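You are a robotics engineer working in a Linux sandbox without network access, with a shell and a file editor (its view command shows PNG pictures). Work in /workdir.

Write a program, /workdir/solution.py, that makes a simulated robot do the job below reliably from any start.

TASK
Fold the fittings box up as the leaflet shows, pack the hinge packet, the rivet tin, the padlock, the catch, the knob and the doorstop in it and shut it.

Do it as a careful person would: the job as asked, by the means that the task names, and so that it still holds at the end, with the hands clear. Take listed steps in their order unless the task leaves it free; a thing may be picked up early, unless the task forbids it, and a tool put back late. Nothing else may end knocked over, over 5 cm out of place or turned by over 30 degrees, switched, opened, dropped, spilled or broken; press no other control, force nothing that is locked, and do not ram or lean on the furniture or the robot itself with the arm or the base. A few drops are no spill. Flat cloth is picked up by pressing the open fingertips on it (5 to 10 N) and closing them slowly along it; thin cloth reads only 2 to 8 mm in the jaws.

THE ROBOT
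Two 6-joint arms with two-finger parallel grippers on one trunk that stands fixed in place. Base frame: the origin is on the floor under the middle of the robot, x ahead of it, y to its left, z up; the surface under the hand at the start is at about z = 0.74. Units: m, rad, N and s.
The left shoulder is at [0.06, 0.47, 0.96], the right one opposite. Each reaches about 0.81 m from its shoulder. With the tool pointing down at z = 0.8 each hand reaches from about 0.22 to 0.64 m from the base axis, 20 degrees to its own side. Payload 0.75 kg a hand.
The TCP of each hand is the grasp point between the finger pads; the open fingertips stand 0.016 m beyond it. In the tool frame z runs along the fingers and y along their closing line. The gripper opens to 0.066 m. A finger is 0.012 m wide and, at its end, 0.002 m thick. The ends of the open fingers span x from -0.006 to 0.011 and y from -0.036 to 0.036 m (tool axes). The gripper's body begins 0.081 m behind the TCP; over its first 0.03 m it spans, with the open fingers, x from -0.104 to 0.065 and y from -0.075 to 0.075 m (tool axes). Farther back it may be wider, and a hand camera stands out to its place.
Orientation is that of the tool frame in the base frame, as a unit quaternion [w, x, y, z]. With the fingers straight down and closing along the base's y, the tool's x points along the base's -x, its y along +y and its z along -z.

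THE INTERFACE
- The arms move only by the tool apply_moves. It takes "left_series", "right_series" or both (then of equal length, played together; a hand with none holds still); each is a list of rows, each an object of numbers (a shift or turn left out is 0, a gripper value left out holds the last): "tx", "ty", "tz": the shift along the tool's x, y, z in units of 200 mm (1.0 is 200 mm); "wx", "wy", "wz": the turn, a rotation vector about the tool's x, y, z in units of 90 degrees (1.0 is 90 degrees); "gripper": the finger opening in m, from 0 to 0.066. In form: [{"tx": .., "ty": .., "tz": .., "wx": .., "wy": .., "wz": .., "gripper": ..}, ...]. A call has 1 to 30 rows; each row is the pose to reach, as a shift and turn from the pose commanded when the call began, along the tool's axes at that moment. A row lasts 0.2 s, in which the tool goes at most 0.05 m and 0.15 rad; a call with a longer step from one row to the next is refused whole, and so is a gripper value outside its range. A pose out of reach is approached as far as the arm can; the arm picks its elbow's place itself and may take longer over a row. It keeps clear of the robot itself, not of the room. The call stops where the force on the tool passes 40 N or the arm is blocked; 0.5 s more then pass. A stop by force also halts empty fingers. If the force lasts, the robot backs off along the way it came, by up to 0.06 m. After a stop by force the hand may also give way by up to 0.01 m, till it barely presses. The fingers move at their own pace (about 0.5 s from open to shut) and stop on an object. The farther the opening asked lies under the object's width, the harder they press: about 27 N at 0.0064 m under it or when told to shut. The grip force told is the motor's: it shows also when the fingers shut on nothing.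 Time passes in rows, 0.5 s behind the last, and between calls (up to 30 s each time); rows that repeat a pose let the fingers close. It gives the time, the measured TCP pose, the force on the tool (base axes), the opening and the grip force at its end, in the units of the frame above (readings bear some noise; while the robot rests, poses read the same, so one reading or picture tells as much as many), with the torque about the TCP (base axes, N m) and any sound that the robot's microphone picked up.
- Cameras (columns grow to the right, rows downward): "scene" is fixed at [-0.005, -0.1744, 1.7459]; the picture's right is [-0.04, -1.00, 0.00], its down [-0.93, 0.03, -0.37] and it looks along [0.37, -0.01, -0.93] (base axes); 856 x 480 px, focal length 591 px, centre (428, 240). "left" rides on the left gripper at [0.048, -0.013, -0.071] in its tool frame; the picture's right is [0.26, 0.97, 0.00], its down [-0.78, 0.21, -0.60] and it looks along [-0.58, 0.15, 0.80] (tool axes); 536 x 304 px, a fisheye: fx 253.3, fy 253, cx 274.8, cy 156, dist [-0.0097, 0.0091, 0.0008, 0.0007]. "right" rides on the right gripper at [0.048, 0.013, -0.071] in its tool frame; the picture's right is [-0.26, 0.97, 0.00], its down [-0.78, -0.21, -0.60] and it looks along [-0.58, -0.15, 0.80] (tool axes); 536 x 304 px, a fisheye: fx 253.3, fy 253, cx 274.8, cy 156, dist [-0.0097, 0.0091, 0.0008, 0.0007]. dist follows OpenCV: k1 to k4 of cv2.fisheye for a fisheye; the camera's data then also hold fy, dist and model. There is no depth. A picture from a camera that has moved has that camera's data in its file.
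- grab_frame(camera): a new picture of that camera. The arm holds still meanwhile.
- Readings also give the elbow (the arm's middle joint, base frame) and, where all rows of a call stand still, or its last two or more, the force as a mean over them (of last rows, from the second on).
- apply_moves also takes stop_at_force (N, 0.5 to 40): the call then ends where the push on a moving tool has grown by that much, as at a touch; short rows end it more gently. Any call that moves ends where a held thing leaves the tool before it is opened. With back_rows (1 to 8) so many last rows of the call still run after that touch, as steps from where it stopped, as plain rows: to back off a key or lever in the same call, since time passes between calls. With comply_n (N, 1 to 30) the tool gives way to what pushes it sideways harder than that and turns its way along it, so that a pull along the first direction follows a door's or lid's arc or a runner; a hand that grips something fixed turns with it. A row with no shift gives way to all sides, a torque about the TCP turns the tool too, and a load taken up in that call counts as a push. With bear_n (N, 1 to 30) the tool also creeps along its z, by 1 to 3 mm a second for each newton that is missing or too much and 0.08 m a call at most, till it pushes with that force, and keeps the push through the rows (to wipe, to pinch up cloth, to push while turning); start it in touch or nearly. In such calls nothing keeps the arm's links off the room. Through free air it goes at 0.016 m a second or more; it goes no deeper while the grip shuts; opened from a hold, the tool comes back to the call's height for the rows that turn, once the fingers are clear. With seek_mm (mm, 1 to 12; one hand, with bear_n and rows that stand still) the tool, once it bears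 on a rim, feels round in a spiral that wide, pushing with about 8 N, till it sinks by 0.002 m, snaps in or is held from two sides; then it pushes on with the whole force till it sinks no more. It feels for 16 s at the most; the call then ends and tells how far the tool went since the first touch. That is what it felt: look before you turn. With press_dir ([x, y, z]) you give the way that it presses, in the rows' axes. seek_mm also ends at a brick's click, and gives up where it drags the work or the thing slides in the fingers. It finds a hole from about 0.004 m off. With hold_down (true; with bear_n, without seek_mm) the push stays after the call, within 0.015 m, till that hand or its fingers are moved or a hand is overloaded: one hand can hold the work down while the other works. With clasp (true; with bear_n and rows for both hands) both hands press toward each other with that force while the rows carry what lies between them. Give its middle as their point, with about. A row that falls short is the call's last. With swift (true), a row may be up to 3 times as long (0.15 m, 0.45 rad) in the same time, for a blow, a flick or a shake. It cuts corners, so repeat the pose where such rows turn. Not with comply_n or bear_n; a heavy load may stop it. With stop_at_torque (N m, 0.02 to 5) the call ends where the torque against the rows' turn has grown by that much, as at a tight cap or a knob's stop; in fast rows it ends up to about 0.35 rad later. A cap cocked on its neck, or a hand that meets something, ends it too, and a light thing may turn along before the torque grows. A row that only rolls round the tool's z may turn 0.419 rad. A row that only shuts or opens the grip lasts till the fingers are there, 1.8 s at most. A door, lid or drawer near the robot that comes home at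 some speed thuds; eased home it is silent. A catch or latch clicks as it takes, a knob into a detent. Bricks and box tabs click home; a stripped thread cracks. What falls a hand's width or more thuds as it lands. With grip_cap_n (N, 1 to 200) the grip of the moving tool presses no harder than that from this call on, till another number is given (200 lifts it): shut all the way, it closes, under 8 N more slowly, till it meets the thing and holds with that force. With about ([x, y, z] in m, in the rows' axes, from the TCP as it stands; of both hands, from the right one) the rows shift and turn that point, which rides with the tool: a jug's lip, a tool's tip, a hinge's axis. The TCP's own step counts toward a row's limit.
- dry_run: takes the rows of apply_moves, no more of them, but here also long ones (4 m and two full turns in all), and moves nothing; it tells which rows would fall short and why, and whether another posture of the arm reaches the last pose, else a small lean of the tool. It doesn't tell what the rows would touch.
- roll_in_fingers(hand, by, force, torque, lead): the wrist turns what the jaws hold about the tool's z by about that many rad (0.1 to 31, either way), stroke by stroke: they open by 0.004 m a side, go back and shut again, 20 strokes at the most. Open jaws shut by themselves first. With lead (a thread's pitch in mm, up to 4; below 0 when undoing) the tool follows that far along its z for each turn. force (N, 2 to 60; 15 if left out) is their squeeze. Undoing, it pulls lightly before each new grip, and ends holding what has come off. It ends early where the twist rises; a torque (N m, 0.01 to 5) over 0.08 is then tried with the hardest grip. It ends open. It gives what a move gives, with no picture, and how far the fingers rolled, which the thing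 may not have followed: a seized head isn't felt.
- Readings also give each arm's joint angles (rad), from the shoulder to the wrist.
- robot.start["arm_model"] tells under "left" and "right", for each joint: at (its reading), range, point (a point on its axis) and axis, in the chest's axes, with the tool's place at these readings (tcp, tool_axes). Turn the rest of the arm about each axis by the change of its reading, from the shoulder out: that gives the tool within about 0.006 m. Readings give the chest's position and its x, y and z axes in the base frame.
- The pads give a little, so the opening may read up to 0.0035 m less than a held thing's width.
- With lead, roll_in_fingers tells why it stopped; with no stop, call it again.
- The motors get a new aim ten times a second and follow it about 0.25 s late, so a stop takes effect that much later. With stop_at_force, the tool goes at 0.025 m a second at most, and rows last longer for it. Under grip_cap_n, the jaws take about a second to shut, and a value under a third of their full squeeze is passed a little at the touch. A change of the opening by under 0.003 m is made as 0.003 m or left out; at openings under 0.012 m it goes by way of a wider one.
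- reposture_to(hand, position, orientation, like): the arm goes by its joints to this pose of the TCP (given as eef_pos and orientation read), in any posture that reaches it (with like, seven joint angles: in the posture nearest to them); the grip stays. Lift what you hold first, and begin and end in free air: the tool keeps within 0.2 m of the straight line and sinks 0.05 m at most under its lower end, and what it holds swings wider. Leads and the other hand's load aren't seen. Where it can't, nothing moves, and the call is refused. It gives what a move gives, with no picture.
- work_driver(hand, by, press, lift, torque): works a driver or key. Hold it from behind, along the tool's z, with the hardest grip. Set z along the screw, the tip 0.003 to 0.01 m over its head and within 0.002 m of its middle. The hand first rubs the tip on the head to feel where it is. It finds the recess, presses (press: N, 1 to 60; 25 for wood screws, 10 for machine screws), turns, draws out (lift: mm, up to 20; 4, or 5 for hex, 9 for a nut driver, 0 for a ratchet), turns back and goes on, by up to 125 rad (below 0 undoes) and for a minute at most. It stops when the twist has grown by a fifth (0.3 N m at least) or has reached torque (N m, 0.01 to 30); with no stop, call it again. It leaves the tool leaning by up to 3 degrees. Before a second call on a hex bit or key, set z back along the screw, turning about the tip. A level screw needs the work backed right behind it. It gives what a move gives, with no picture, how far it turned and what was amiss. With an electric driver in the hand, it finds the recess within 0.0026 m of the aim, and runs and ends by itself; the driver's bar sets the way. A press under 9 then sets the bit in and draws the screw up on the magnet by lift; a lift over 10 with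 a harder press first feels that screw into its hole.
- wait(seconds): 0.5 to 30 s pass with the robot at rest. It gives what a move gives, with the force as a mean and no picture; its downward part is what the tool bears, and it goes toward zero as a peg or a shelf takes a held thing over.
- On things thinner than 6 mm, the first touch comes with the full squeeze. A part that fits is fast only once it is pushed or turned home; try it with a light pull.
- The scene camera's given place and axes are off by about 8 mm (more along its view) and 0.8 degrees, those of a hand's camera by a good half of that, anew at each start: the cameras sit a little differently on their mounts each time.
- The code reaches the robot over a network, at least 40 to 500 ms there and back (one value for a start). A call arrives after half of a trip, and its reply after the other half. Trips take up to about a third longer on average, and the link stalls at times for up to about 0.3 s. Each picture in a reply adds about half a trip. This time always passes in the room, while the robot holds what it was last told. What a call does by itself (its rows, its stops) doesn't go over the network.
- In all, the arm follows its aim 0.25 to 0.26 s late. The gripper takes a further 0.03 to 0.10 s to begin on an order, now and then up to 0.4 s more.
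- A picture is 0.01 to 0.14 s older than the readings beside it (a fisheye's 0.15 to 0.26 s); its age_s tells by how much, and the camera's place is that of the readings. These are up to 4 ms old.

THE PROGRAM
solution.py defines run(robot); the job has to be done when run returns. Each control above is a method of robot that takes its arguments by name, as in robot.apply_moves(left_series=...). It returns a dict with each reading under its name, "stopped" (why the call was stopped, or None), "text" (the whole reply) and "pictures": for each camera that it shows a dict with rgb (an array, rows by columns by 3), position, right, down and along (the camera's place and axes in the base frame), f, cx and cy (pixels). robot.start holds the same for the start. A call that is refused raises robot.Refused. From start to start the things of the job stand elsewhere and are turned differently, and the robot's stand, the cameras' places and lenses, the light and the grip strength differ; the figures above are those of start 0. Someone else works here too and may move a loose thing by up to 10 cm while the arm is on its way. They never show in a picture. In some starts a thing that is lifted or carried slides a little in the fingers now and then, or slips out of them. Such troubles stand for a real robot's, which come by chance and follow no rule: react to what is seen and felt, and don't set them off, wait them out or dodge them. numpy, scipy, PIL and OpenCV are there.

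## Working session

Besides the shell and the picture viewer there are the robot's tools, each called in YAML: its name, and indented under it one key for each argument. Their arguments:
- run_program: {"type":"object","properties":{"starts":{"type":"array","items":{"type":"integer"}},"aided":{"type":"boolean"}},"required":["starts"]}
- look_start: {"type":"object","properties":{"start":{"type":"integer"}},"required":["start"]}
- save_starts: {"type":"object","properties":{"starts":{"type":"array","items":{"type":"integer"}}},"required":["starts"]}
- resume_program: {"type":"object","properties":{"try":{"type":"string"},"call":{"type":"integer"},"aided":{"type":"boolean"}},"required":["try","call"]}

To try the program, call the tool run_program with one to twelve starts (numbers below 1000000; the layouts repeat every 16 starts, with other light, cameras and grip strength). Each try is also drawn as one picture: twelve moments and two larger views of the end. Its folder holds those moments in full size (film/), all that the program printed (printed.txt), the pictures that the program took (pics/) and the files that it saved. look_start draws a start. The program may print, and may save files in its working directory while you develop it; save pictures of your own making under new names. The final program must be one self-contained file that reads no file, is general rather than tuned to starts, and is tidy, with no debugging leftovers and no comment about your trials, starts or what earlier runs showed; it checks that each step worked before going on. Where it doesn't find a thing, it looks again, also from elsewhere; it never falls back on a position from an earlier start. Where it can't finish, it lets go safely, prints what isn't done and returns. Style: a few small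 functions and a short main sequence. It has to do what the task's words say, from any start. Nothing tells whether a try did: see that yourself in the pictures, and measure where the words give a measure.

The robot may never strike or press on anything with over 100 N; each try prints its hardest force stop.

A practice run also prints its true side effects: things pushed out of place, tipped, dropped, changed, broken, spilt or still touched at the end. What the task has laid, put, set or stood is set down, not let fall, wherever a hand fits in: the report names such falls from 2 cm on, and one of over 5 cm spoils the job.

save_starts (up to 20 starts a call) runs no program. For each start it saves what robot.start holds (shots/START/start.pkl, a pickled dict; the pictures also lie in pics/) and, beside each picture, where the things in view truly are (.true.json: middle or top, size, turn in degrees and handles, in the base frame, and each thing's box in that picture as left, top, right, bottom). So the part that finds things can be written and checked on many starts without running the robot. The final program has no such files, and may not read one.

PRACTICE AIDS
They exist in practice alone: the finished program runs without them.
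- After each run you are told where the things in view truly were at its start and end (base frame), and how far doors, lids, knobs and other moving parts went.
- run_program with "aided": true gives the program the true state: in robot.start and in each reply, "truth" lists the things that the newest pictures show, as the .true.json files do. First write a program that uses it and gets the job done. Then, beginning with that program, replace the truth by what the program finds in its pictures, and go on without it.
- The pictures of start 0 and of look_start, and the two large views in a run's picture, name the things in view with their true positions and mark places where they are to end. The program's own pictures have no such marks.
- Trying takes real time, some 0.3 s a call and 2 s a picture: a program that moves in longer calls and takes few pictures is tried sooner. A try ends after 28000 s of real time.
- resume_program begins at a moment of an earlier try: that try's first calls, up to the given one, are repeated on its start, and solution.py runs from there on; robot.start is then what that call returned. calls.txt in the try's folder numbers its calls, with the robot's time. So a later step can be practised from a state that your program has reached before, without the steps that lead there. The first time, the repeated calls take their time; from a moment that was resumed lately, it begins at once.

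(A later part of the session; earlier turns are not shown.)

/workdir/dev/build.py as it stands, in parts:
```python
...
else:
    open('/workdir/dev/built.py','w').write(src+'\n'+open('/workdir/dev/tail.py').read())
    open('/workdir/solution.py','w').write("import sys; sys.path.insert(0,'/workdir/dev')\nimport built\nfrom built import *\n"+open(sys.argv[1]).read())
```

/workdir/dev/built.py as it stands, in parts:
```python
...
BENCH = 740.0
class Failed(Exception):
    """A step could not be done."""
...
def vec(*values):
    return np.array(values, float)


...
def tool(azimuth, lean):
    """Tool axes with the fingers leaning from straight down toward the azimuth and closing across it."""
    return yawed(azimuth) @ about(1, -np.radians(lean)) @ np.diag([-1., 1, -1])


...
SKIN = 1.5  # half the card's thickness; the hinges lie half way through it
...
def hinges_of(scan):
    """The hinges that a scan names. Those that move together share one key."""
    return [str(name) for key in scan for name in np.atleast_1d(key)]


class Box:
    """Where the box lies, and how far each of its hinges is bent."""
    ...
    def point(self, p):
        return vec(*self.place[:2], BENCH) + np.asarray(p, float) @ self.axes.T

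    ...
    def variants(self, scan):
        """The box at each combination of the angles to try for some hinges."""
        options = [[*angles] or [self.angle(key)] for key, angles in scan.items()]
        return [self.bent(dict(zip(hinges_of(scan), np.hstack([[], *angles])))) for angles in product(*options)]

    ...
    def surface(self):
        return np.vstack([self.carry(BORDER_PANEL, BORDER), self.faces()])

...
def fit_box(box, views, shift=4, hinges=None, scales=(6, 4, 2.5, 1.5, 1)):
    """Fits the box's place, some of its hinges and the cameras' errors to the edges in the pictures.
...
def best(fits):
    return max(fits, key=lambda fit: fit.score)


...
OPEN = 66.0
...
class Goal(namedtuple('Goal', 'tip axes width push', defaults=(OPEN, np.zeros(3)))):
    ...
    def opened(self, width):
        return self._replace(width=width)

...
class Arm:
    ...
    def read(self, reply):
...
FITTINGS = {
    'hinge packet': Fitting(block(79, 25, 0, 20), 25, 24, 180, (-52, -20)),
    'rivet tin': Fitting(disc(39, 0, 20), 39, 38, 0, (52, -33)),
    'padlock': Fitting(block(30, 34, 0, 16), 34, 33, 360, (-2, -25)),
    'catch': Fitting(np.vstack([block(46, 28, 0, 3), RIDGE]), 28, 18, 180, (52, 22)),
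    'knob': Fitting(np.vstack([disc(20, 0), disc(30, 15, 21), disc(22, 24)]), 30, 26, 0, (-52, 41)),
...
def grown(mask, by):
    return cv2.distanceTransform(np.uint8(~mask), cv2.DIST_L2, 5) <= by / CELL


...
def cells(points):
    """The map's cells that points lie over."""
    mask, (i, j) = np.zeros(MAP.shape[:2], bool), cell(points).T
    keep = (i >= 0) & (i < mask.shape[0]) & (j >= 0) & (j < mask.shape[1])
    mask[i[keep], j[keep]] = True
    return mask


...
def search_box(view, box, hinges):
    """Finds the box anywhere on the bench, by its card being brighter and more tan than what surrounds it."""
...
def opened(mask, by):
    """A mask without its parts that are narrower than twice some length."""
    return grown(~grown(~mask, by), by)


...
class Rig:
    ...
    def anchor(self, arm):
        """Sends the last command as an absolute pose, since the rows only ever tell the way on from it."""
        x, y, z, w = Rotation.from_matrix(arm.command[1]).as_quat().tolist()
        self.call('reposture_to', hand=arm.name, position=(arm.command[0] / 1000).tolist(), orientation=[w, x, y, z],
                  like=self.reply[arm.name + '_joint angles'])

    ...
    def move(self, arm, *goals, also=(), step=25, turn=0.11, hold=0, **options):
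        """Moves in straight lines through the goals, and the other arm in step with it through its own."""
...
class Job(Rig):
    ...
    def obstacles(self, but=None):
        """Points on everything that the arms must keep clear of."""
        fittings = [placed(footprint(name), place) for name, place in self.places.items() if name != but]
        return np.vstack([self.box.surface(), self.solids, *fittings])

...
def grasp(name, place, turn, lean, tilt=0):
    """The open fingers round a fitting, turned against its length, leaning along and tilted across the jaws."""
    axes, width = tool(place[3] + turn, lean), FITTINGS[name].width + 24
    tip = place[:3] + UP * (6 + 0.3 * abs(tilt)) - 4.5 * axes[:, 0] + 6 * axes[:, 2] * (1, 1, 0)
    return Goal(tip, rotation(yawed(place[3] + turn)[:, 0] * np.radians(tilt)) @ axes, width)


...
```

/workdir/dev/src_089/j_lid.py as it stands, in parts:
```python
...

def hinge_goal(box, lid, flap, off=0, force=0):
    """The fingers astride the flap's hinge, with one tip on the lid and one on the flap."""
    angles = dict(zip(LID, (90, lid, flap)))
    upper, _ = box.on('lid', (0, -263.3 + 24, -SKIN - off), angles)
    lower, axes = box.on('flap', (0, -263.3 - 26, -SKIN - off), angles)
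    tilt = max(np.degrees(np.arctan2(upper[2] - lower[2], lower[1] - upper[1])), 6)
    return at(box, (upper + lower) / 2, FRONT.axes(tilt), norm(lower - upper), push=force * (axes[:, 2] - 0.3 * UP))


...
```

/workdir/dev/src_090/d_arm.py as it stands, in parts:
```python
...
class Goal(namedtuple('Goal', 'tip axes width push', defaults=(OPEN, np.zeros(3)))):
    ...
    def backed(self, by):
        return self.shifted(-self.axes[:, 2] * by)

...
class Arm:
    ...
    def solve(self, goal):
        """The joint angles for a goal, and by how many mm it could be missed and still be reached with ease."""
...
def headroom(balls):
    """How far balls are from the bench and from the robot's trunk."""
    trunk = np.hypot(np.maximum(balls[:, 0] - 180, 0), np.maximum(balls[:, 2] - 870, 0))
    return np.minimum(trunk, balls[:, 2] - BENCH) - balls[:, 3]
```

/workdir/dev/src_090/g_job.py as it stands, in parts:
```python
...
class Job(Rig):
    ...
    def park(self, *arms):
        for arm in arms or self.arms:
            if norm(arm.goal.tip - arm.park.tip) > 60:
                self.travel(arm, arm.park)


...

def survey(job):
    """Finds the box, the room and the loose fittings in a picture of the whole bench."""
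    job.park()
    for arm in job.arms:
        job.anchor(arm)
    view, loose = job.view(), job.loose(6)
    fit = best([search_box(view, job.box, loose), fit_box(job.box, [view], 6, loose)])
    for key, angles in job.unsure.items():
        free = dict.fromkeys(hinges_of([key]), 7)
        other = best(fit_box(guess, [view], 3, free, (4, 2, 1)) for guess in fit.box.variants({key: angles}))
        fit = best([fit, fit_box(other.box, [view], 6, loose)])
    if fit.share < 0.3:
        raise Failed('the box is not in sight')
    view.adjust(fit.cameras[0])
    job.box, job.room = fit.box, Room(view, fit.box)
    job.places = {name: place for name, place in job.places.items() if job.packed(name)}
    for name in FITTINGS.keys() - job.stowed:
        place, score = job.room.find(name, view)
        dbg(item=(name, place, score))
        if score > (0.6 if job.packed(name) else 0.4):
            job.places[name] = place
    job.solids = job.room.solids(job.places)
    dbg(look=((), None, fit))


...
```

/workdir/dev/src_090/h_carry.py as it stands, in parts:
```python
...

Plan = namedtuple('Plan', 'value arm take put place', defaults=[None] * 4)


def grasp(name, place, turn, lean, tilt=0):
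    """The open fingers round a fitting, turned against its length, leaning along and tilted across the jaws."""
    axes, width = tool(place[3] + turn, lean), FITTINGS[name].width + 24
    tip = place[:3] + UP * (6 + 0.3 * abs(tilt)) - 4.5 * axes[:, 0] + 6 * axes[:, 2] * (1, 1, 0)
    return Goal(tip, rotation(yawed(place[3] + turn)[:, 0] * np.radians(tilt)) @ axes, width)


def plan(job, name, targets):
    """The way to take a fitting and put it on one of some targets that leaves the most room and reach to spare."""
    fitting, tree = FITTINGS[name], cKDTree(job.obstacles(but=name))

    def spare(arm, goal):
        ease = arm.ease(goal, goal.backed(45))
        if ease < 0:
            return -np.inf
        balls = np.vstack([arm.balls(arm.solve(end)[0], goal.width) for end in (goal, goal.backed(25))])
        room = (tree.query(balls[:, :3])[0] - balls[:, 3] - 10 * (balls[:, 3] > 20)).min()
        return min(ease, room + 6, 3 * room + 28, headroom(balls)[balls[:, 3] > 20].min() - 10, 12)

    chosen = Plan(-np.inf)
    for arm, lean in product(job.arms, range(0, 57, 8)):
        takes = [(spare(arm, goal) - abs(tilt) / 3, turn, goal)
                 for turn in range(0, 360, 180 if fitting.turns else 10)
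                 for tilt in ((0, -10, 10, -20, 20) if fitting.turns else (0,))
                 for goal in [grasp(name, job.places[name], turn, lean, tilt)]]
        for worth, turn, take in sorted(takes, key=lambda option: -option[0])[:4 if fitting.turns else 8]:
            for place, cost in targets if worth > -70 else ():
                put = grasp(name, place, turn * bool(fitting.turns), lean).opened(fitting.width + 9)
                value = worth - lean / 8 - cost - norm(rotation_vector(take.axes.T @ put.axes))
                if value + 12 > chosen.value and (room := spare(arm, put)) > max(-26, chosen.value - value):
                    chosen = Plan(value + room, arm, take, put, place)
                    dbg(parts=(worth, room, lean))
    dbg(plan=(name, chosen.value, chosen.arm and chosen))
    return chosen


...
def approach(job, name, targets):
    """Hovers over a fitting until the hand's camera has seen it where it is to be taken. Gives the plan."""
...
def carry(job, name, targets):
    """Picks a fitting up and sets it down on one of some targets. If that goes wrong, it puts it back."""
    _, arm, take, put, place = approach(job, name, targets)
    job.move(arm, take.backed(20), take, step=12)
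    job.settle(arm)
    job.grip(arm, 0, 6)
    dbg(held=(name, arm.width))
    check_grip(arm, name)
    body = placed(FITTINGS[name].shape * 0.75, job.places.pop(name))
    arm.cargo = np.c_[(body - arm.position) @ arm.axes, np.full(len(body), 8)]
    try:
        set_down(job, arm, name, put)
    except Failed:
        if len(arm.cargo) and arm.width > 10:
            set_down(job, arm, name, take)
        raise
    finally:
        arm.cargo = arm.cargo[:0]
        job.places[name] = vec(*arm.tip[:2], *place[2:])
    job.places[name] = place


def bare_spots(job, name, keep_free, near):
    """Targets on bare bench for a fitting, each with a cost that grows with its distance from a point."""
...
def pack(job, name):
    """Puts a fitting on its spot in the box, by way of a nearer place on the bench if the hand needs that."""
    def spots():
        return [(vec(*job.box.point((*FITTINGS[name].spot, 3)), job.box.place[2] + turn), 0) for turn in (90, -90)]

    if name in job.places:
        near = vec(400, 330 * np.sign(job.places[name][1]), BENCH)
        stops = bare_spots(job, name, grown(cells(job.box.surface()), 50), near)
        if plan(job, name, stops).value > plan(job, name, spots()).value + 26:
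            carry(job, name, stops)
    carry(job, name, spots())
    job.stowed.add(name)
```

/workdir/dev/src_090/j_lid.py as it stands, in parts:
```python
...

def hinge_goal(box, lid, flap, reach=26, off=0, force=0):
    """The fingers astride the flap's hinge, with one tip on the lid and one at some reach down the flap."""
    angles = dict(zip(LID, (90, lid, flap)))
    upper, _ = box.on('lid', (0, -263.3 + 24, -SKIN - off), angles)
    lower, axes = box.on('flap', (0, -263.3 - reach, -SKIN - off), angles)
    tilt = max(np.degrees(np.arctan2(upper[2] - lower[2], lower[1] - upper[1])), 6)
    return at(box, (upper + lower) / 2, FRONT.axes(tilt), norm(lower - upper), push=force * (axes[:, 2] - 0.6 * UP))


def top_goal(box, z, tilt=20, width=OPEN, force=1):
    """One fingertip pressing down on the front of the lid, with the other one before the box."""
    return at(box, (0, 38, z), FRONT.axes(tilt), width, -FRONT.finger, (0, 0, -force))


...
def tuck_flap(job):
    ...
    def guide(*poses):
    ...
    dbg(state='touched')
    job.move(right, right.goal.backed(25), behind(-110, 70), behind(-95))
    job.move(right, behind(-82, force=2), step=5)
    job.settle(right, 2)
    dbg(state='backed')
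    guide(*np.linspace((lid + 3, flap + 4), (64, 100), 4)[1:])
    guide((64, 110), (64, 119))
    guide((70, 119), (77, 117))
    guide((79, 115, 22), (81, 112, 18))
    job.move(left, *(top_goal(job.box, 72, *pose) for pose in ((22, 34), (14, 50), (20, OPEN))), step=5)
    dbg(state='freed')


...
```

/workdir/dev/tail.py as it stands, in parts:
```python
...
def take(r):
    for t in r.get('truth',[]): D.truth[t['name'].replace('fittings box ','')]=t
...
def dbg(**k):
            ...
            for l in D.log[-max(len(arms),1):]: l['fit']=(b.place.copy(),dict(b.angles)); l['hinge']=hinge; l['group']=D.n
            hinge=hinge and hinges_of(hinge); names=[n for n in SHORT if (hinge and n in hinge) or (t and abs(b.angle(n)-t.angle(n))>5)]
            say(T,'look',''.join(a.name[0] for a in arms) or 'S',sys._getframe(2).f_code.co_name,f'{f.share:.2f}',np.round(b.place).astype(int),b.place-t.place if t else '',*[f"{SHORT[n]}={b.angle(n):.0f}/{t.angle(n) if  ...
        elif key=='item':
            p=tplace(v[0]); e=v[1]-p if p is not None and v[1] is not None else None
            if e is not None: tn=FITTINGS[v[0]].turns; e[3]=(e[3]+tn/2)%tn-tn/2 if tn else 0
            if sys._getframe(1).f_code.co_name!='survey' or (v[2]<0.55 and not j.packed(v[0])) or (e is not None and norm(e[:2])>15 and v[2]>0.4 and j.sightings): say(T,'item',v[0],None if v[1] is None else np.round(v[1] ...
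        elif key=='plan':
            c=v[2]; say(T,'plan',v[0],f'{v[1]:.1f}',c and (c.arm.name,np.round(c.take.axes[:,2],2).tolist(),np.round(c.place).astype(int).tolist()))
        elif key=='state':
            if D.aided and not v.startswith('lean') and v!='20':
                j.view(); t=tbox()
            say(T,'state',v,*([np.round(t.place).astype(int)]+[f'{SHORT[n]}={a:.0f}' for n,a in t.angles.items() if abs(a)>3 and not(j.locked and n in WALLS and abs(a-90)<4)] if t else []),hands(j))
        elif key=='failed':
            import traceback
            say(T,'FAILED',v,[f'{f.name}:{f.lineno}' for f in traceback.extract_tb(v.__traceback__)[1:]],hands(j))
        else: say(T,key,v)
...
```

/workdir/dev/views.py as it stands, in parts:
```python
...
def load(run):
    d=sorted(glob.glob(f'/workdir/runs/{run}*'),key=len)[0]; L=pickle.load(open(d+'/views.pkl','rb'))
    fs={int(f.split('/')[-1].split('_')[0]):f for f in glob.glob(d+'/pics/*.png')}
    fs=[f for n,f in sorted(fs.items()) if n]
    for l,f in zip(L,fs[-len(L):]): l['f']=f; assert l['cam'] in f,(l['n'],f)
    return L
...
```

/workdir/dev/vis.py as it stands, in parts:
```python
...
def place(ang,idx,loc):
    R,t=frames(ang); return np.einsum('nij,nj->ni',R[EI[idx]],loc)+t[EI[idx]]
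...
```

```bash
cd /workdir; cat src/d_arm.py | sed -n 1,125p; cat dev/t12.py dev/t13.py; grep -h "plan knob\|item knob" runs/090_start88/log.txt | tail -6; for r in runs/08[3-9]_start{8,24,40,56,72,88} runs/0[89]*_start{15,31,47,63,79}; do [ -d $r ] && { echo $r; grep -h "plan knob -\|plan doorstop -" $r/log.txt | tail -3; }; done
```

```text
# ---------------------------------------------------------------- the arms

OPEN = 66.0
TIP = vec(3.5, 0, 17.5)  # the middle of the fingertips in the tool's frame
UPPER_ARM, FOREARM, HAND, KINK = 305.94, 300.0, 199.7, 0.1974
FLANGE = vec((0, 0, 1), (0, 1, 0), (-1, 0, 0))
LIMITS = vec((-3.054, 3.054), (-1.815, 1.221), (0.035, 3.106), (-3.054, 3.054), (-1.832, 2.199), (-3.054, 3.054))
FRICTION = vec(3, 14, 8, 4, 4, 4) / 1000  # rad by which each joint lags behind its command
STIFFNESS = vec(73, 230, 250, 15, 37, 12) * 1000  # N mm per rad
LEVERS = vec(450, 450, 400, 150, 220, 90)  # mm that the hand sweeps per rad
SAG = vec(0, 34, 21, 0, 0, 0) / 1e6  # rad per mm of lever
FINGER_BALLS = vec((0, 1, 12, 7), (0, 4, 0, 9), (0, 8, -17, 14), (0, 12, -50, 26))
HAND_BALLS = vec((0, -55, -95, 26), (0, -20, -95, 28), (0, 20, -95, 28), (0, 55, -95, 26), (-78, 0, -100, 34),
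                 (-45, 0, -105, 28), (50, 0, -80, 24), (0, 0, -135, 38), (0, 0, -170, 35))


class Goal(namedtuple('Goal', 'tip axes width push', defaults=(OPEN, np.zeros(3)))):
    """Where the fingertips are to be, how wide, and with what force they are to push there."""

    def shifted(self, by):
        return Goal(self.tip + by, self.axes, self.width)

    def raised(self, by):
        return self.shifted(UP * by)

    def backed(self, by):
        return self.shifted(-self.axes[:, 2] * by)

    def eased(self):
        return self.raised(0)

    def opened(self, width):
        return self._replace(width=width)

    def pushing(self, force):
        return self._replace(push=self.push + force)


def at(box, p, axes, width=OPEN, finger=0, push=(0, 0, 0)):
    """The goal, given in the box's frame, that puts the lowest edge of the tips, or of one finger's, at a point."""
    axes = box.axes @ axes
    corner = vec(-4.5 * np.clip(8 * axes[2, 0], -1, 1), finger * width / 2, 0)
    return Goal(box.point(p) - axes @ corner, axes, width, box.axes @ vec(*push))


class Arm:
    """One arm: its kinematics, its calibration, and the commands that make up for its soft joints."""

    def __init__(self, name, start):
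        self.name, self.side = name, 1 if name == 'left' else -1
        self.mirror, self.shoulder = np.diag([1., -self.side, 1]), vec(60, 470 * self.side, 960)
        self.offsets, self.sense = np.zeros((2, 6))
        self.cargo, self.holding = np.zeros((0, 4)), None
        self.read(start)
        self.rest()
        self.command, self.park = self.told, self.aside(1000 * vec(*start['pictures']['scene']['position']))

    def aside(self, eye):
        """A pose out of the way, swung outward as far as it takes to let an eye see the bench."""
        rays = unit(vec(*product(range(250, 660, 20), range(-560, 561, 20), [BENCH])) - eye)

        def hidden(goal):
            balls = self.balls(self.solve(goal)[0], whole=True)
            return (norm(np.cross(rays[:, None], balls[:, :3] - eye), axis=2) < 1.15 * balls[:, 3]).any(1).mean()

        poses = [Goal(self.shoulder + yawed(heading * self.side) @ (reach, 0, 20), tool((heading - 50) * self.side, 5))
                 for heading, reach in ((30, 280), (70, 250), (90, 280), (110, 330), (130, 380))]
        return poses[np.argmin([hidden(pose) + 0.015 * k for k, pose in enumerate(poses)])]

    def read(self, reply):
        self.reading = vec(*reply[self.name + '_joint angles'])[[0, 1, 3, 4, 5, 6]]
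        w, x, y, z = reply[self.name + '_orientation']
        self.width = float(np.clip(1000 * reply[self.name + '_grip_width'], 0, OPEN))
        self.told = 1000 * vec(*reply[self.name + '_eef_pos']), Rotation.from_quat([x, y, z, w]).as_matrix(), self.width
        self.joints = self.reading + self.offsets
        self.position, self.axes = self.correct(*self.told[:2], self.reading, self.offsets, np.zeros(6))
        self.tip = self.position + self.axes @ TIP

    def rest(self):
        """Makes the measured pose the goal."""
        self.goal, self.target = Goal(self.tip, self.axes, self.width), self.joints
        self.load, self.bias = np.zeros((2, 6))
        self.steady = False  # whether the commands keep to the same side of the joints' friction

    def rebase(self):
        """Makes the measured pose the goal but keeps up the push, so that no error of place adds to it."""
        self.goal, self.bias = Goal(self.tip, self.axes, *self.goal[2:]), np.zeros(6)
        return self.goal

    def correct(self, position, axes, reading, offsets, mount):
        """The true pose of something on the hand, from the pose told and the errors of the joints and of its mount."""
        (p0, R0), (p1, R1) = self.forward(reading)[:2], self.forward(reading + offsets)[:2]
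        return p1 + R1 @ (R0.T @ (position - p0) + mount[:3]), R1 @ R0.T @ axes @ rotation(mount[3:])

    def forward(self, q):
        """The tool's position and axes, and a point on each joint's axis and that axis."""
        turned = about(2, q[0])
        elbow = turned @ about(1, q[1] + KINK)[:, 2] * UPPER_ARM
        forearm = turned @ about(1, q[1] + q[2] - np.pi / 2)
        wrist, rolled = elbow + forearm[:, 0] * FOREARM, forearm @ about(0, q[3])
        axes = rolled @ about(1, q[4]) @ about(0, q[5]) @ FLANGE
        points = self.shoulder + vec(0 * elbow, 0 * elbow, elbow, wrist, wrist, wrist) @ self.mirror
        turns = vec(UP, turned[:, 1], turned[:, 1], forearm[:, 0], rolled[:, 1], axes[:, 2]) @ self.mirror * -self.side
        axes = self.mirror @ axes @ self.mirror
        return points[3] + axes[:, 2] * HAND, axes, points, turns

    def solve(self, goal):
        """The joint angles for a goal, and by how many mm it could be missed and still be reached with ease."""
        wrist = self.mirror @ (goal.tip - goal.axes @ (TIP + UP * HAND) - self.shoulder)
        spare = UPPER_ARM + FOREARM - 2 - norm(wrist)
        span = norm(wrist) + min(spare, 0)
        heading = np.arctan2(wrist[1], wrist[0])
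        pitch = np.arctan2(norm(wrist[:2]), wrist[2]) - KINK
        pitch -= np.arccos((UPPER_ARM ** 2 + span ** 2 - FOREARM ** 2) / (2 * UPPER_ARM * span))
        bend = np.pi + KINK - np.arccos((UPPER_ARM ** 2 + FOREARM ** 2 - span ** 2) / (2 * UPPER_ARM * FOREARM))
        L = (about(2, heading) @ about(1, pitch + bend - np.pi / 2)).T @ self.mirror @ goal.axes @ self.mirror @ FLANGE.T
        q = vec(heading, pitch, bend, np.arctan2(L[1, 0], -L[2, 0]), np.arccos(np.clip(L[0, 0], -1, 1)),
                np.arctan2(L[0, 1], L[0, 2]))
        read = q - self.offsets
        return q, min(spare, 300 * min((read - LIMITS[:, 0]).min() - 0.03, (LIMITS[:, 1] - read).min() - 0.03,
                                       read[4] - 0.15, 2.4 - abs(read[3])))

    def ease(self, *goals):
        return min(self.solve(goal)[1] for goal in goals)

from lib import *
import lib
for f in sorted(glob.glob('/workdir/runs/08[589]*/ck11.pkl')):
    job,n,truth=pickle.load(open(f,'rb')); out=[]; t0=time.time()
    ck,_,_=pickle.load(open(f.replace('ck11','ck2'),'rb'))
    r=Room(ck.room.view,ck.box); job.solids=r.solids(ck.places); job.room=r
    if 'start63' in f: job.places['doorstop']=vec(660,288,740,0)
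    for name in FITTINGS:
        if name not in job.places: out.append('-'); continue
        spots=[(vec(*job.box.point((*FITTINGS[name].spot, 3)), job.box.place[2] + turn), 0) for turn in (90, -90)]
        near = vec(400, 330 * np.sign(job.places[name][1]), BENCH)
        R=[]
        for tg in (spots,bare_spots(job, name, grown(cells(job.box.surface()), 50), near)):
            P=[]; lib.dbg=lambda **k: P.append(k['parts']) if 'parts' in k else None
            c=plan(job,name,tg); R.append((c.value,f"{c.arm.name[0]}{P[-1][2]}:{P[-1][0]:.0f},{P[-1][1]:.0f}" if P else 'NONE'))
        out.append(R[0][1]+('->'+R[1][1] if R[1][0]>R[0][0]+26 else ''))
        job.places[name]=vec(*job.box.point((*FITTINGS[name].spot, 3)), job.box.place[2] + 90)
    print(f.split('/')[-2],*out,f'{time.time()-t0:.1f}s')
from lib import *
job,n,truth=pickle.load(open('/workdir/runs/089_start76/ck2.pkl','rb'))
L,R=job.arms
job.box=Box(415,75,0,{'far side':85,'near side':85})
rb=R.balls(R.solve(ON_BASE.goal(job.box,R))[0],40,whole=True)
tree=cKDTree(np.vstack([job.box.surface(),job.solids]))
for c in SIDES:
    a=c.goal(job.box,0.58*150-18,depth=14).raised(35)
    for dv,lean,z in ((0,None,85),(25,30,85),(30,25,85),(40,20,85),(25,30,75)):
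        b=at(job.box,c.point-80*c.outward+(0,dv,z),c.upright if lean is None else tool(-90,lean))
        G=[];C=[];E=[]
        for t in np.linspace(0,1,6):
            q,e=L.solve(Goal(*between(a,b,t))); bl=L.balls(q,66); G.append(gap(bl,rb)); C.append((tree.query(bl[:,:3])[0]-bl[:,3]).min()); E.append(e)
        print(c.name,dv,lean,z,np.round(G),np.round(C),round(min(E)))
    G=[gap(L.balls(L.solve(c.goal(job.box,x,depth=14))[0],c.goal(job.box,x,depth=14).width),rb) for x in (30,60,90,120,150,157)]; print(np.round(G))
679 t1236 plan knob -32.8 ('left', [0.41, 0.34, -0.85], [412, 275, 740, 45])
679 t1236 plan knob -63.7 ('left', [0.27, -0.05, -0.96], [337, 48, 743, -92])
679 t1236 plan knob -32.8 ('left', [0.41, 0.34, -0.85], [412, 275, 740, 45])
684 t1247 item knob [636 274 740   0] 0.90 [ 3.5 -7.5  0.   0. ]
700 t1269 plan knob 8.8 ('left', [0.0, 0.0, -1.0], [337, 48, 743, 88])
703 t1273 item knob [414 278 740  45] 0.91 [ 2.5 -3.5  0.   0. ]
runs/088_start72
runs/089_start72
802 t1793 plan knob -inf None
811 t1810 plan knob -inf None
811 t1810 plan knob -inf None
runs/081_start15
runs/082_start47
runs/085_start63
runs/089_start63
runs/090_start63
745 t1423 plan doorstop -48.9 ('left', [0.38, -0.14, -0.91], [382, 51, 743, -90])
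runs/089_start79
668 t1229 plan doorstop -14.1 ('left', [0.38, -0.14, -0.91], [382, 61, 743, 89])
668 t1229 plan doorstop -14.1 ('left', [0.38, -0.14, -0.91], [382, 61, 743, 89])
```

```bash
cd /workdir/dev; cat > t24.py <<'E'
from lib import *
import lib
for f,name in (('090_start72','knob'),('090_start88','knob'),('090_start63','doorstop'),('089_start79','doorstop')):
    job,n,truth=pickle.load(open(f'/workdir/runs/{f}/ck11.pkl','rb'))
    if name not in job.places: job.places[name]=vec(660,288,740,0)
    print(f,job.places[name],[(k,np.round(np.array(t['centre'])*1000),t['yaw']) for k,t in truth.items() if 'leaflet' in k])
    tree=cKDTree(job.obstacles(but=name)); arm=job.left
    for lean in range(0,65,8):
        R=[]
        for turn in range(0,360,10):
            goal=grasp(name,job.places[name],turn,lean)
            ease=arm.ease(goal,goal.backed(45))
            if ease<0: continue
            balls=np.vstack([arm.balls(arm.solve(end)[0],goal.width) for end in (goal,goal.backed(25))])
            d=(tree.query(balls[:,:3])[0]-balls[:,3]); k=d.argmin()
            R.append((min(d.min(),headroom(balls)[balls[:,3]>20].min()),round(d.min()),turn,round(ease),round(headroom(balls)[balls[:,3]>20].min()),k%(len(balls)//2),np.round(balls[k]).tolist()))
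        print('  ',lean,max(R)[1:] if R else None)
E
python3 t24.py; sed -n 125,170p ../src/d_arm.py; python3 views.py 090_start72 726,630 2
```

```text
090_start72 [638.5 276.5 740.    0. ] [('leaflet', array([667.,  -9., 873.]), -96.0)]
   0 None
   8 (-19, 350, 15, 48, np.int64(10), [632.0, 298.0, 883.0, 28.0])
   16 (-20, 0, 42, 47, np.int64(11), [617.0, 332.0, 856.0, 26.0])
   24 (-20, 30, 43, 45, np.int64(12), [667.0, 293.0, 888.0, 34.0])
   32 (-16, 30, 57, 41, np.int64(3), [597.0, 297.0, 807.0, 26.0])
   40 (-19, 40, 45, 30, np.int64(7), [638.0, 225.0, 803.0, 26.0])
   48 (-18, 20, 82, 16, np.int64(3), [587.0, 299.0, 797.0, 26.0])
   56 (-16, 20, 75, 2, np.int64(3), [581.0, 297.0, 790.0, 26.0])
   64 (-14, 20, 62, -13, np.int64(7), [603.0, 222.0, 783.0, 26.0])
090_start88 [634.5 272.5 740.    0. ] [('leaflet', array([640., 530., 873.]), -90.0)]
   0 None
   8 (-18, 350, 18, 48, np.int64(11), [634.0, 328.0, 883.0, 26.0])
   16 (-19, 350, 46, 47, np.int64(10), [617.0, 296.0, 856.0, 28.0])
   24 (-18, 0, 70, 45, np.int64(3), [607.0, 311.0, 834.0, 26.0])
   32 (-12, 40, 43, 41, np.int64(12), [645.0, 281.0, 891.0, 34.0])
   40 (-7, 40, 46, 30, np.int64(7), [622.0, 211.0, 822.0, 26.0])
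   48 (-7, 30, 65, 16, np.int64(3), [580.0, 286.0, 797.0, 26.0])
   56 (-9, 30, 56, 2, np.int64(7), [614.0, 215.0, 790.0, 26.0])
   64 (-12, 30, 42, -13, np.int64(7), [609.0, 213.0, 783.0, 26.0])
090_start63 [660. 288. 740.   0.] [('leaflet', array([690., 580., 873.]), -90.0)]
   0 None
   8 None
   16 (-13, 340, 27, 47, np.int64(11), [652.0, 349.0, 880.0, 26.0])
   24 (-12, 350, 55, 45, np.int64(7), [635.0, 251.0, 811.0, 26.0])
   32 (-8, 350, 78, 41, np.int64(7), [627.0, 252.0, 807.0, 26.0])
   40 (-5, 350, 6, 30, np.int64(7), [620.0, 253.0, 803.0, 26.0])
   48 (-11, 0, 31, 16, np.int64(7), [620.0, 247.0, 797.0, 26.0])
   56 (-9, 0, 56, 2, np.int64(7), [613.0, 247.0, 790.0, 26.0])
   64 (-16, 30, 30, -13, np.int64(7), [636.0, 227.0, 783.0, 26.0])
089_start79 [659.5 287.5 740.    0. ] [('leaflet', array([689., 580., 873.]), -90.0)]
   0 None
   8 None
   16 (-13, 340, 28, 47, np.int64(7), [637.0, 252.0, 813.0, 26.0])
   24 (-6, 340, 56, 45, np.int64(7), [629.0, 255.0, 811.0, 26.0])
   32 (-6, 340, 74, 41, np.int64(11), [632.0, 356.0, 846.0, 26.0])
   40 (-6, 350, 5, 30, np.int64(6), [641.0, 253.0, 778.0, 14.0])
   48 (-7, 0, 31, 16, np.int64(7), [619.0, 246.0, 797.0, 26.0])
   56 (-9, 0, 57, 2, np.int64(6), [640.0, 251.0, 772.0, 14.0])
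   64 (-12, 10, 67, -13, np.int64(7), [616.0, 238.0, 783.0, 26.0])

    def row(self, q, width, push=np.zeros(3)):
        """The pose to command so that the joints come to q, and push, against their sag and friction."""
        q = self.target + (q - self.target + np.pi) % (2 * np.pi) - np.pi
        position, axes, points, turns = self.forward(q)
        lever = np.cross(turns, position + axes @ TIP - points)
        load = lever @ push / STIFFNESS
        if not self.steady:
            self.sense = np.clip(self.sense + (q - self.target + load - self.load) / 0.003, -1, 1)
        self.target, self.load = q, load
        sag = -np.cross(turns, position - points)[:, 2] * SAG
        command = q - self.offsets - sag + FRICTION * self.sense + self.bias + load
        return *self.forward(np.clip(command, *(LIMITS + (0.015, -0.015)).T))[:2], width

    def series(self, rows):
        """Rows as the robot takes them: relative to the pose last commanded."""
        origin, turn, _ = self.command
        return [dict(zip(('tx', 'ty', 'tz', 'wx', 'wy', 'wz', 'gripper'), map(float, (
            *(position - origin) @ turn / 200, *rotation_vector(turn.T @ axes) * 2 / np.pi,
            np.clip(width, 0, OPEN) / 1000)))) for position, axes, width in rows]

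    def balls(self, q=None, width=None, whole=False):
        """Balls (x, y, z, radius) that fill the hand, what it holds and the forearm, or the whole arm."""
        position, axes, points, _ = self.forward(self.joints if q is None else q)
        finger = FINGER_BALLS + (0, (self.width if width is None else width) / 2, 0, 0)
        hand = np.vstack([finger, finger * (1, -1, 1, 1), HAND_BALLS, self.cargo])
        hand[:, :3] = position + hand[:, :3] @ axes.T
        links = [(*points[3] + (points[2] - points[3]) * t, 40) for t in (0, 0.2, 0.4, 0.6)]
        if whole:
            links += [(*points[2] + (points[3] - points[2]) * t, 62) for t in (-0.17, 0, 0.2, 0.4)]
            links += [(*points[2] + (points[0] - points[2]) * t, 62) for t in (0.2, 0.4)]
            links += [(*points[0] + (points[2] - points[0]) * t, 75) for t in (0, 0.2, 0.4)]
        return np.vstack([hand, links])


def gap(balls, others):
    return (norm(balls[:, None, :3] - others[:, :3], axis=2) - balls[:, None, 3] - others[:, 3]).min()


def headroom(balls):
    """How far balls are from the bench and from the robot's trunk."""
    trunk = np.hypot(np.maximum(balls[:, 0] - 180, 0), np.maximum(balls[:, 2] - 870, 0))
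    return np.minimum(trunk, balls[:, 2] - BENCH) - balls[:, 3]
```

View /workdir/tmp/a.png

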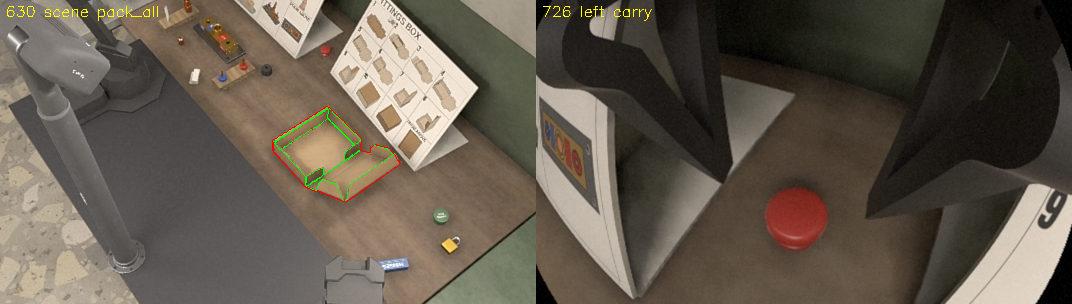

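```bash
cd /workdir; python3 - <<'E'
import re
def sub(f,a,b):
    s=open(f).read(); assert s.count(a)==1,(f,a,s.count(a)); open(f,'w').write(s.replace(a,b))
f='src/h_carry.py'
sub(f,"Plan = namedtuple('Plan', 'value arm take put place', defaults=[None] * 4)","Plan = namedtuple('Plan', 'value worth arm take put place', defaults=[None] * 4)  # worth: of the taking alone")
sub(f,'''def grasp(name, place, turn, lean, tilt=0):
    """The open fingers round a fitting, turned against its length, leaning along and tilted across the jaws."""
    axes, width = tool(place[3] + turn, lean), FITTINGS[name].width + 24
''','''def grasp(name, place, turn, lean, play, tilt=0):
    """The open fingers round a fitting, turned against its length, leaning along and tilted across the jaws."""
    axes, width = tool(place[3] + turn, lean), FITTINGS[name].width + play
''')
sub(f,"    chosen = Plan(-np.inf)\n","    chosen = Plan(-np.inf, -np.inf)\n")
sub(f,'''        takes = [(spare(arm, goal) - abs(tilt) / 3, turn, goal)
                 for turn in range(0, 360, 180 if fitting.turns else 10)
                 for tilt in ((0, -10, 10, -20, 20) if fitting.turns else (0,))
                 for goal in [grasp(name, job.places[name], turn, lean, tilt)]]
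''','''        takes = [(spare(arm, goal) - abs(tilt) / 3 + 0.7 * (play - 24), turn, goal)
                 for turn, play in product(range(0, 360, 180 if fitting.turns else 10), (24, 12))
                 for tilt in ((0, -10, 10, -20, 20) if fitting.turns else (0,))
                 for goal in [grasp(name, job.places[name], turn, lean, play, tilt)]]
''')
sub(f,"put = grasp(name, place, turn * bool(fitting.turns), lean).opened(fitting.width + 9)","put = grasp(name, place, turn * bool(fitting.turns), lean, 9)")
sub(f,"chosen = Plan(value + room, arm, take, put, place)","chosen = Plan(value + room, worth, arm, take, put, place)")
sub(f,"    _, arm, take, put, place = approach(job, name, targets)","    *_, arm, take, put, place = approach(job, name, targets)")
sub(f,"if plan(job, name, stops).value > plan(job, name, spots()).value + 26:","if plan(job, name, stops).worth > plan(job, name, spots()).worth + 12:")
sub(f,"dbg(plan=(name, chosen.value, chosen.arm and chosen))","dbg(plan=(name, chosen.worth, chosen.arm and chosen))")
sub('dev/tail.py',"c and (c.arm.name,np.round(c.take.axes[:,2],2).tolist(),","c and (c.arm.name,round(c.take.width),np.round(c.take.axes[:,2],2).tolist(),")

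f='src/g_job.py'
sub(f,'''def survey(job):
    """Finds the box, the room and the loose fittings in a picture of the whole bench."""
    job.park()
    for arm in job.arms:
        job.anchor(arm)
    view, loose = job.view(), job.loose(6)
    fit = best([search_box(view, job.box, loose), fit_box(job.box, [view], 6, loose)])
    for key, angles in job.unsure.items():
        free = dict.fromkeys(hinges_of([key]), 7)
        other = best(fit_box(guess, [view], 3, free, (4, 2, 1)) for guess in fit.box.variants({key: angles}))
        fit = best([fit, fit_box(other.box, [view], 6, loose)])
    if fit.share < 0.3:
        raise Failed('the box is not in sight')
    view.adjust''','''def find_box(job, view):
    """Fits the box where it was and where it seems to be, and failing that, all round where it was."""
    def refit(box):
        fit = fit_box(box, [view], 6, job.loose(6))
        for key, angles in job.unsure.items():
            free = dict.fromkeys(hinges_of([key]), 7)
            other = best(fit_box(guess, [view], 8, free, (6, 3, 1.5, 1)) for guess in fit.box.variants({key: angles}))
            fit = best([fit, fit_box(other.box, [view], 6, job.loose(6))])
        return fit

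    nearby = [Box(*job.box.place + (x, y, 0), job.box.angles) for x, y in product(range(-80, 81, 40), repeat=2)]
    for boxes in ([job.box, search_box(view, job.box, job.loose(6)).box], nearby):
        if fits := [fit for fit in map(refit, boxes) if fit.share > 0.3]:
            return best(fits)
    raise Failed('the box is not in sight')


def survey(job):
    """Finds the box, the room and the loose fittings in a picture of the whole bench."""
    job.park()
    for arm in job.arms:
        job.anchor(arm)
    view = job.view()
    fit = find_box(job, view)
    view.adjust''')

f='src/j_lid.py'
sub(f,'''def hinge_goal(box, lid, flap, reach=26, off=0, force=0):
    """The fingers astride the flap's hinge, with one tip on the lid and one at some reach down the flap."""''','''def hinge_goal(box, lid, flap, off=0, force=0):
    """The fingers astride the flap's hinge, with one tip on the lid and one on the flap."""''')
sub(f,"(0, -263.3 - reach, -SKIN - off), angles)\n    tilt","(0, -263.3 - 26, -SKIN - off), angles)\n    tilt")
sub(f,'''    guide((79, 115, 22), (81, 112, 18))
    job.move(left, *(top_goal(job.box, 72, *pose) for pose in ((22, 34), (14, 50), (20, OPEN))), step=5)
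''','''    job.move(left, *(top_goal(job.box, 72, *pose) for pose in ((26, 33, 3), (14, 50, 2), (20, OPEN, 1))), step=5)
''')
E
python3 dev/build.py dev/m1.py; cd dev; cat > t12.py <<'E'
from lib import *
import lib
from multiprocessing import Pool
def one(f):
    job,n,truth=pickle.load(open(f,'rb')); out=[]; t0=time.time()
    if 'start63' in f: job.places['doorstop']=vec(660,288,740,0)
    for name in FITTINGS:
        if name not in job.places: out.append('-'); continue
        spots=[(vec(*job.box.point((*FITTINGS[name].spot, 3)), job.box.place[2] + turn), 0) for turn in (90, -90)]
        near = vec(400, 330 * np.sign(job.places[name][1]), BENCH)
        R=[]
        for tg in (spots,bare_spots(job, name, grown(cells(job.box.surface()), 50), near)):
            P=[]; lib.dbg=lambda **k: P.append(k['parts']) if 'parts' in k else None
            c=plan(job,name,tg); R.append((c.worth,f"{c.arm.name[0]}{P[-1][2]}{'n' if c.take.width<FITTINGS[name].width+20 else ''}:{P[-1][0]:.0f},{P[-1][1]:.0f}" if P else 'NONE'))
        out.append(R[0][1]+('->'+R[1][1] if R[1][0]>R[0][0]+12 else ''))
        job.places[name]=vec(*job.box.point((*FITTINGS[name].spot, 3)), job.box.place[2] + 90)
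    return ' '.join([f.split('/')[-2],*out,f'{time.time()-t0:.1f}s'])
with Pool(2) as p:
    for o in p.imap(one,sorted(glob.glob('/workdir/runs/089*/ck11.pkl')+glob.glob('/workdir/runs/090*/ck11.pkl'))): print(o)
E
OMP_NUM_THREADS=1 python3 t12.py
```

```text
089_start63 r0:5,-2 r0:12,-5 r0:12,10 l0:12,-3 l0:12,-3 l16:-70,7 6.6s
089_start72 r0:12,-2 r8:12,-4 r0:12,10 l0:9,-3 l32n:-19,-15 l0:9,10 6.6s
089_start75 r0:12,-2 r0:12,-5 - l0:12,-3 l0:12,-3 l0:12,10 6.3s
089_start76 NONE->r0:12,12 r24:12,-12 r24:11,8 r16:-9,-3 - - 2.8s
089_start77 r0:12,-2 r8:12,-4 r0:12,10 l0:12,-3 l0:12,-3 l0:12,10 7.2s
089_start78 r0:12,-2 r8:12,-4 r0:12,10 l0:12,-3 l0:12,-3 l0:12,10 7.1s
089_start79 r0:5,-2 r0:12,-5 r0:12,10 l0:12,-3 l0:12,-3 l24:-21,-8 6.3s
089_start80 r0:12,-2 r0:12,-5 r0:12,10 l0:12,-3 l0:12,-3 l24:7,-8 6.7s
089_start82 r0:12,-2 r0:12,-5 r0:12,10 l8:12,-2 l0:12,-3 l0:12,10 6.9s
089_start83 r0:12,-2 r0:12,-5 r24:12,9 l0:12,-3 l0:12,-3 l0:12,10 7.1s
089_start84 r0:12,-2 r0:12,-5 r0:12,10 l0:12,-3 l24:12,-6 l0:12,10 6.1s
090_start63 r0:5,-2 r0:12,-5 r0:12,10 l0:12,-3 l0:12,-3 l16n:-41,7->l40:-16,12 5.9s
090_start72 - r0:12,-5 r0:12,11 l0:12,-3 l8:-60,-3->l32n:-43,12 l0:12,10 5.5s
090_start76 r0:12,-2 r24:12,-12 r0:12,10 l0:12,-3 l0:12,-3 l0:12,10 6.4s
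090_start81 r0:12,-2 r0:12,-5 r24:1,9 l0:9,-3 l0:12,-3 l0:12,10 6.3s
090_start85 r0:12,-2 r8:12,-4 r0:12,10 l24:-3,-5 l0:12,-3 l0:12,10 6.8s
090_start86 r0:12,-2 r0:12,-5 r0:12,10 l0:12,-3 l0:12,-3 l8:2,8 6.4s
090_start87 r0:12,-2 r0:12,-5 r0:12,10 l0:12,-3 l0:12,-3 l0:12,10 6.9s
090_start88 r0:12,-2 r0:12,-5 r0:12,10 l32:10,-13 l8:-57,-3->l40:-23,12 l0:12,10 6.4s
090_start89 r0:12,-2 r0:12,-5 r0:12,10 l0:12,-3 l0:12,-3 NONE->l32:12,11 6.4s
090_start90 r0:12,-2 r0:12,-5 r0:12,10 l0:12,-3 l0:12,-3 l0:12,10 7.6s
090_start91 r0:12,-2 r8:12,-4 r0:12,10 l0:12,-3 l0:12,-3 l0:12,10 6.9s
090_start92 r0:12,-2 r24:12,-12 r0:12,10 l0:12,-3 l0:12,-3 l0:12,10 6.5s
```

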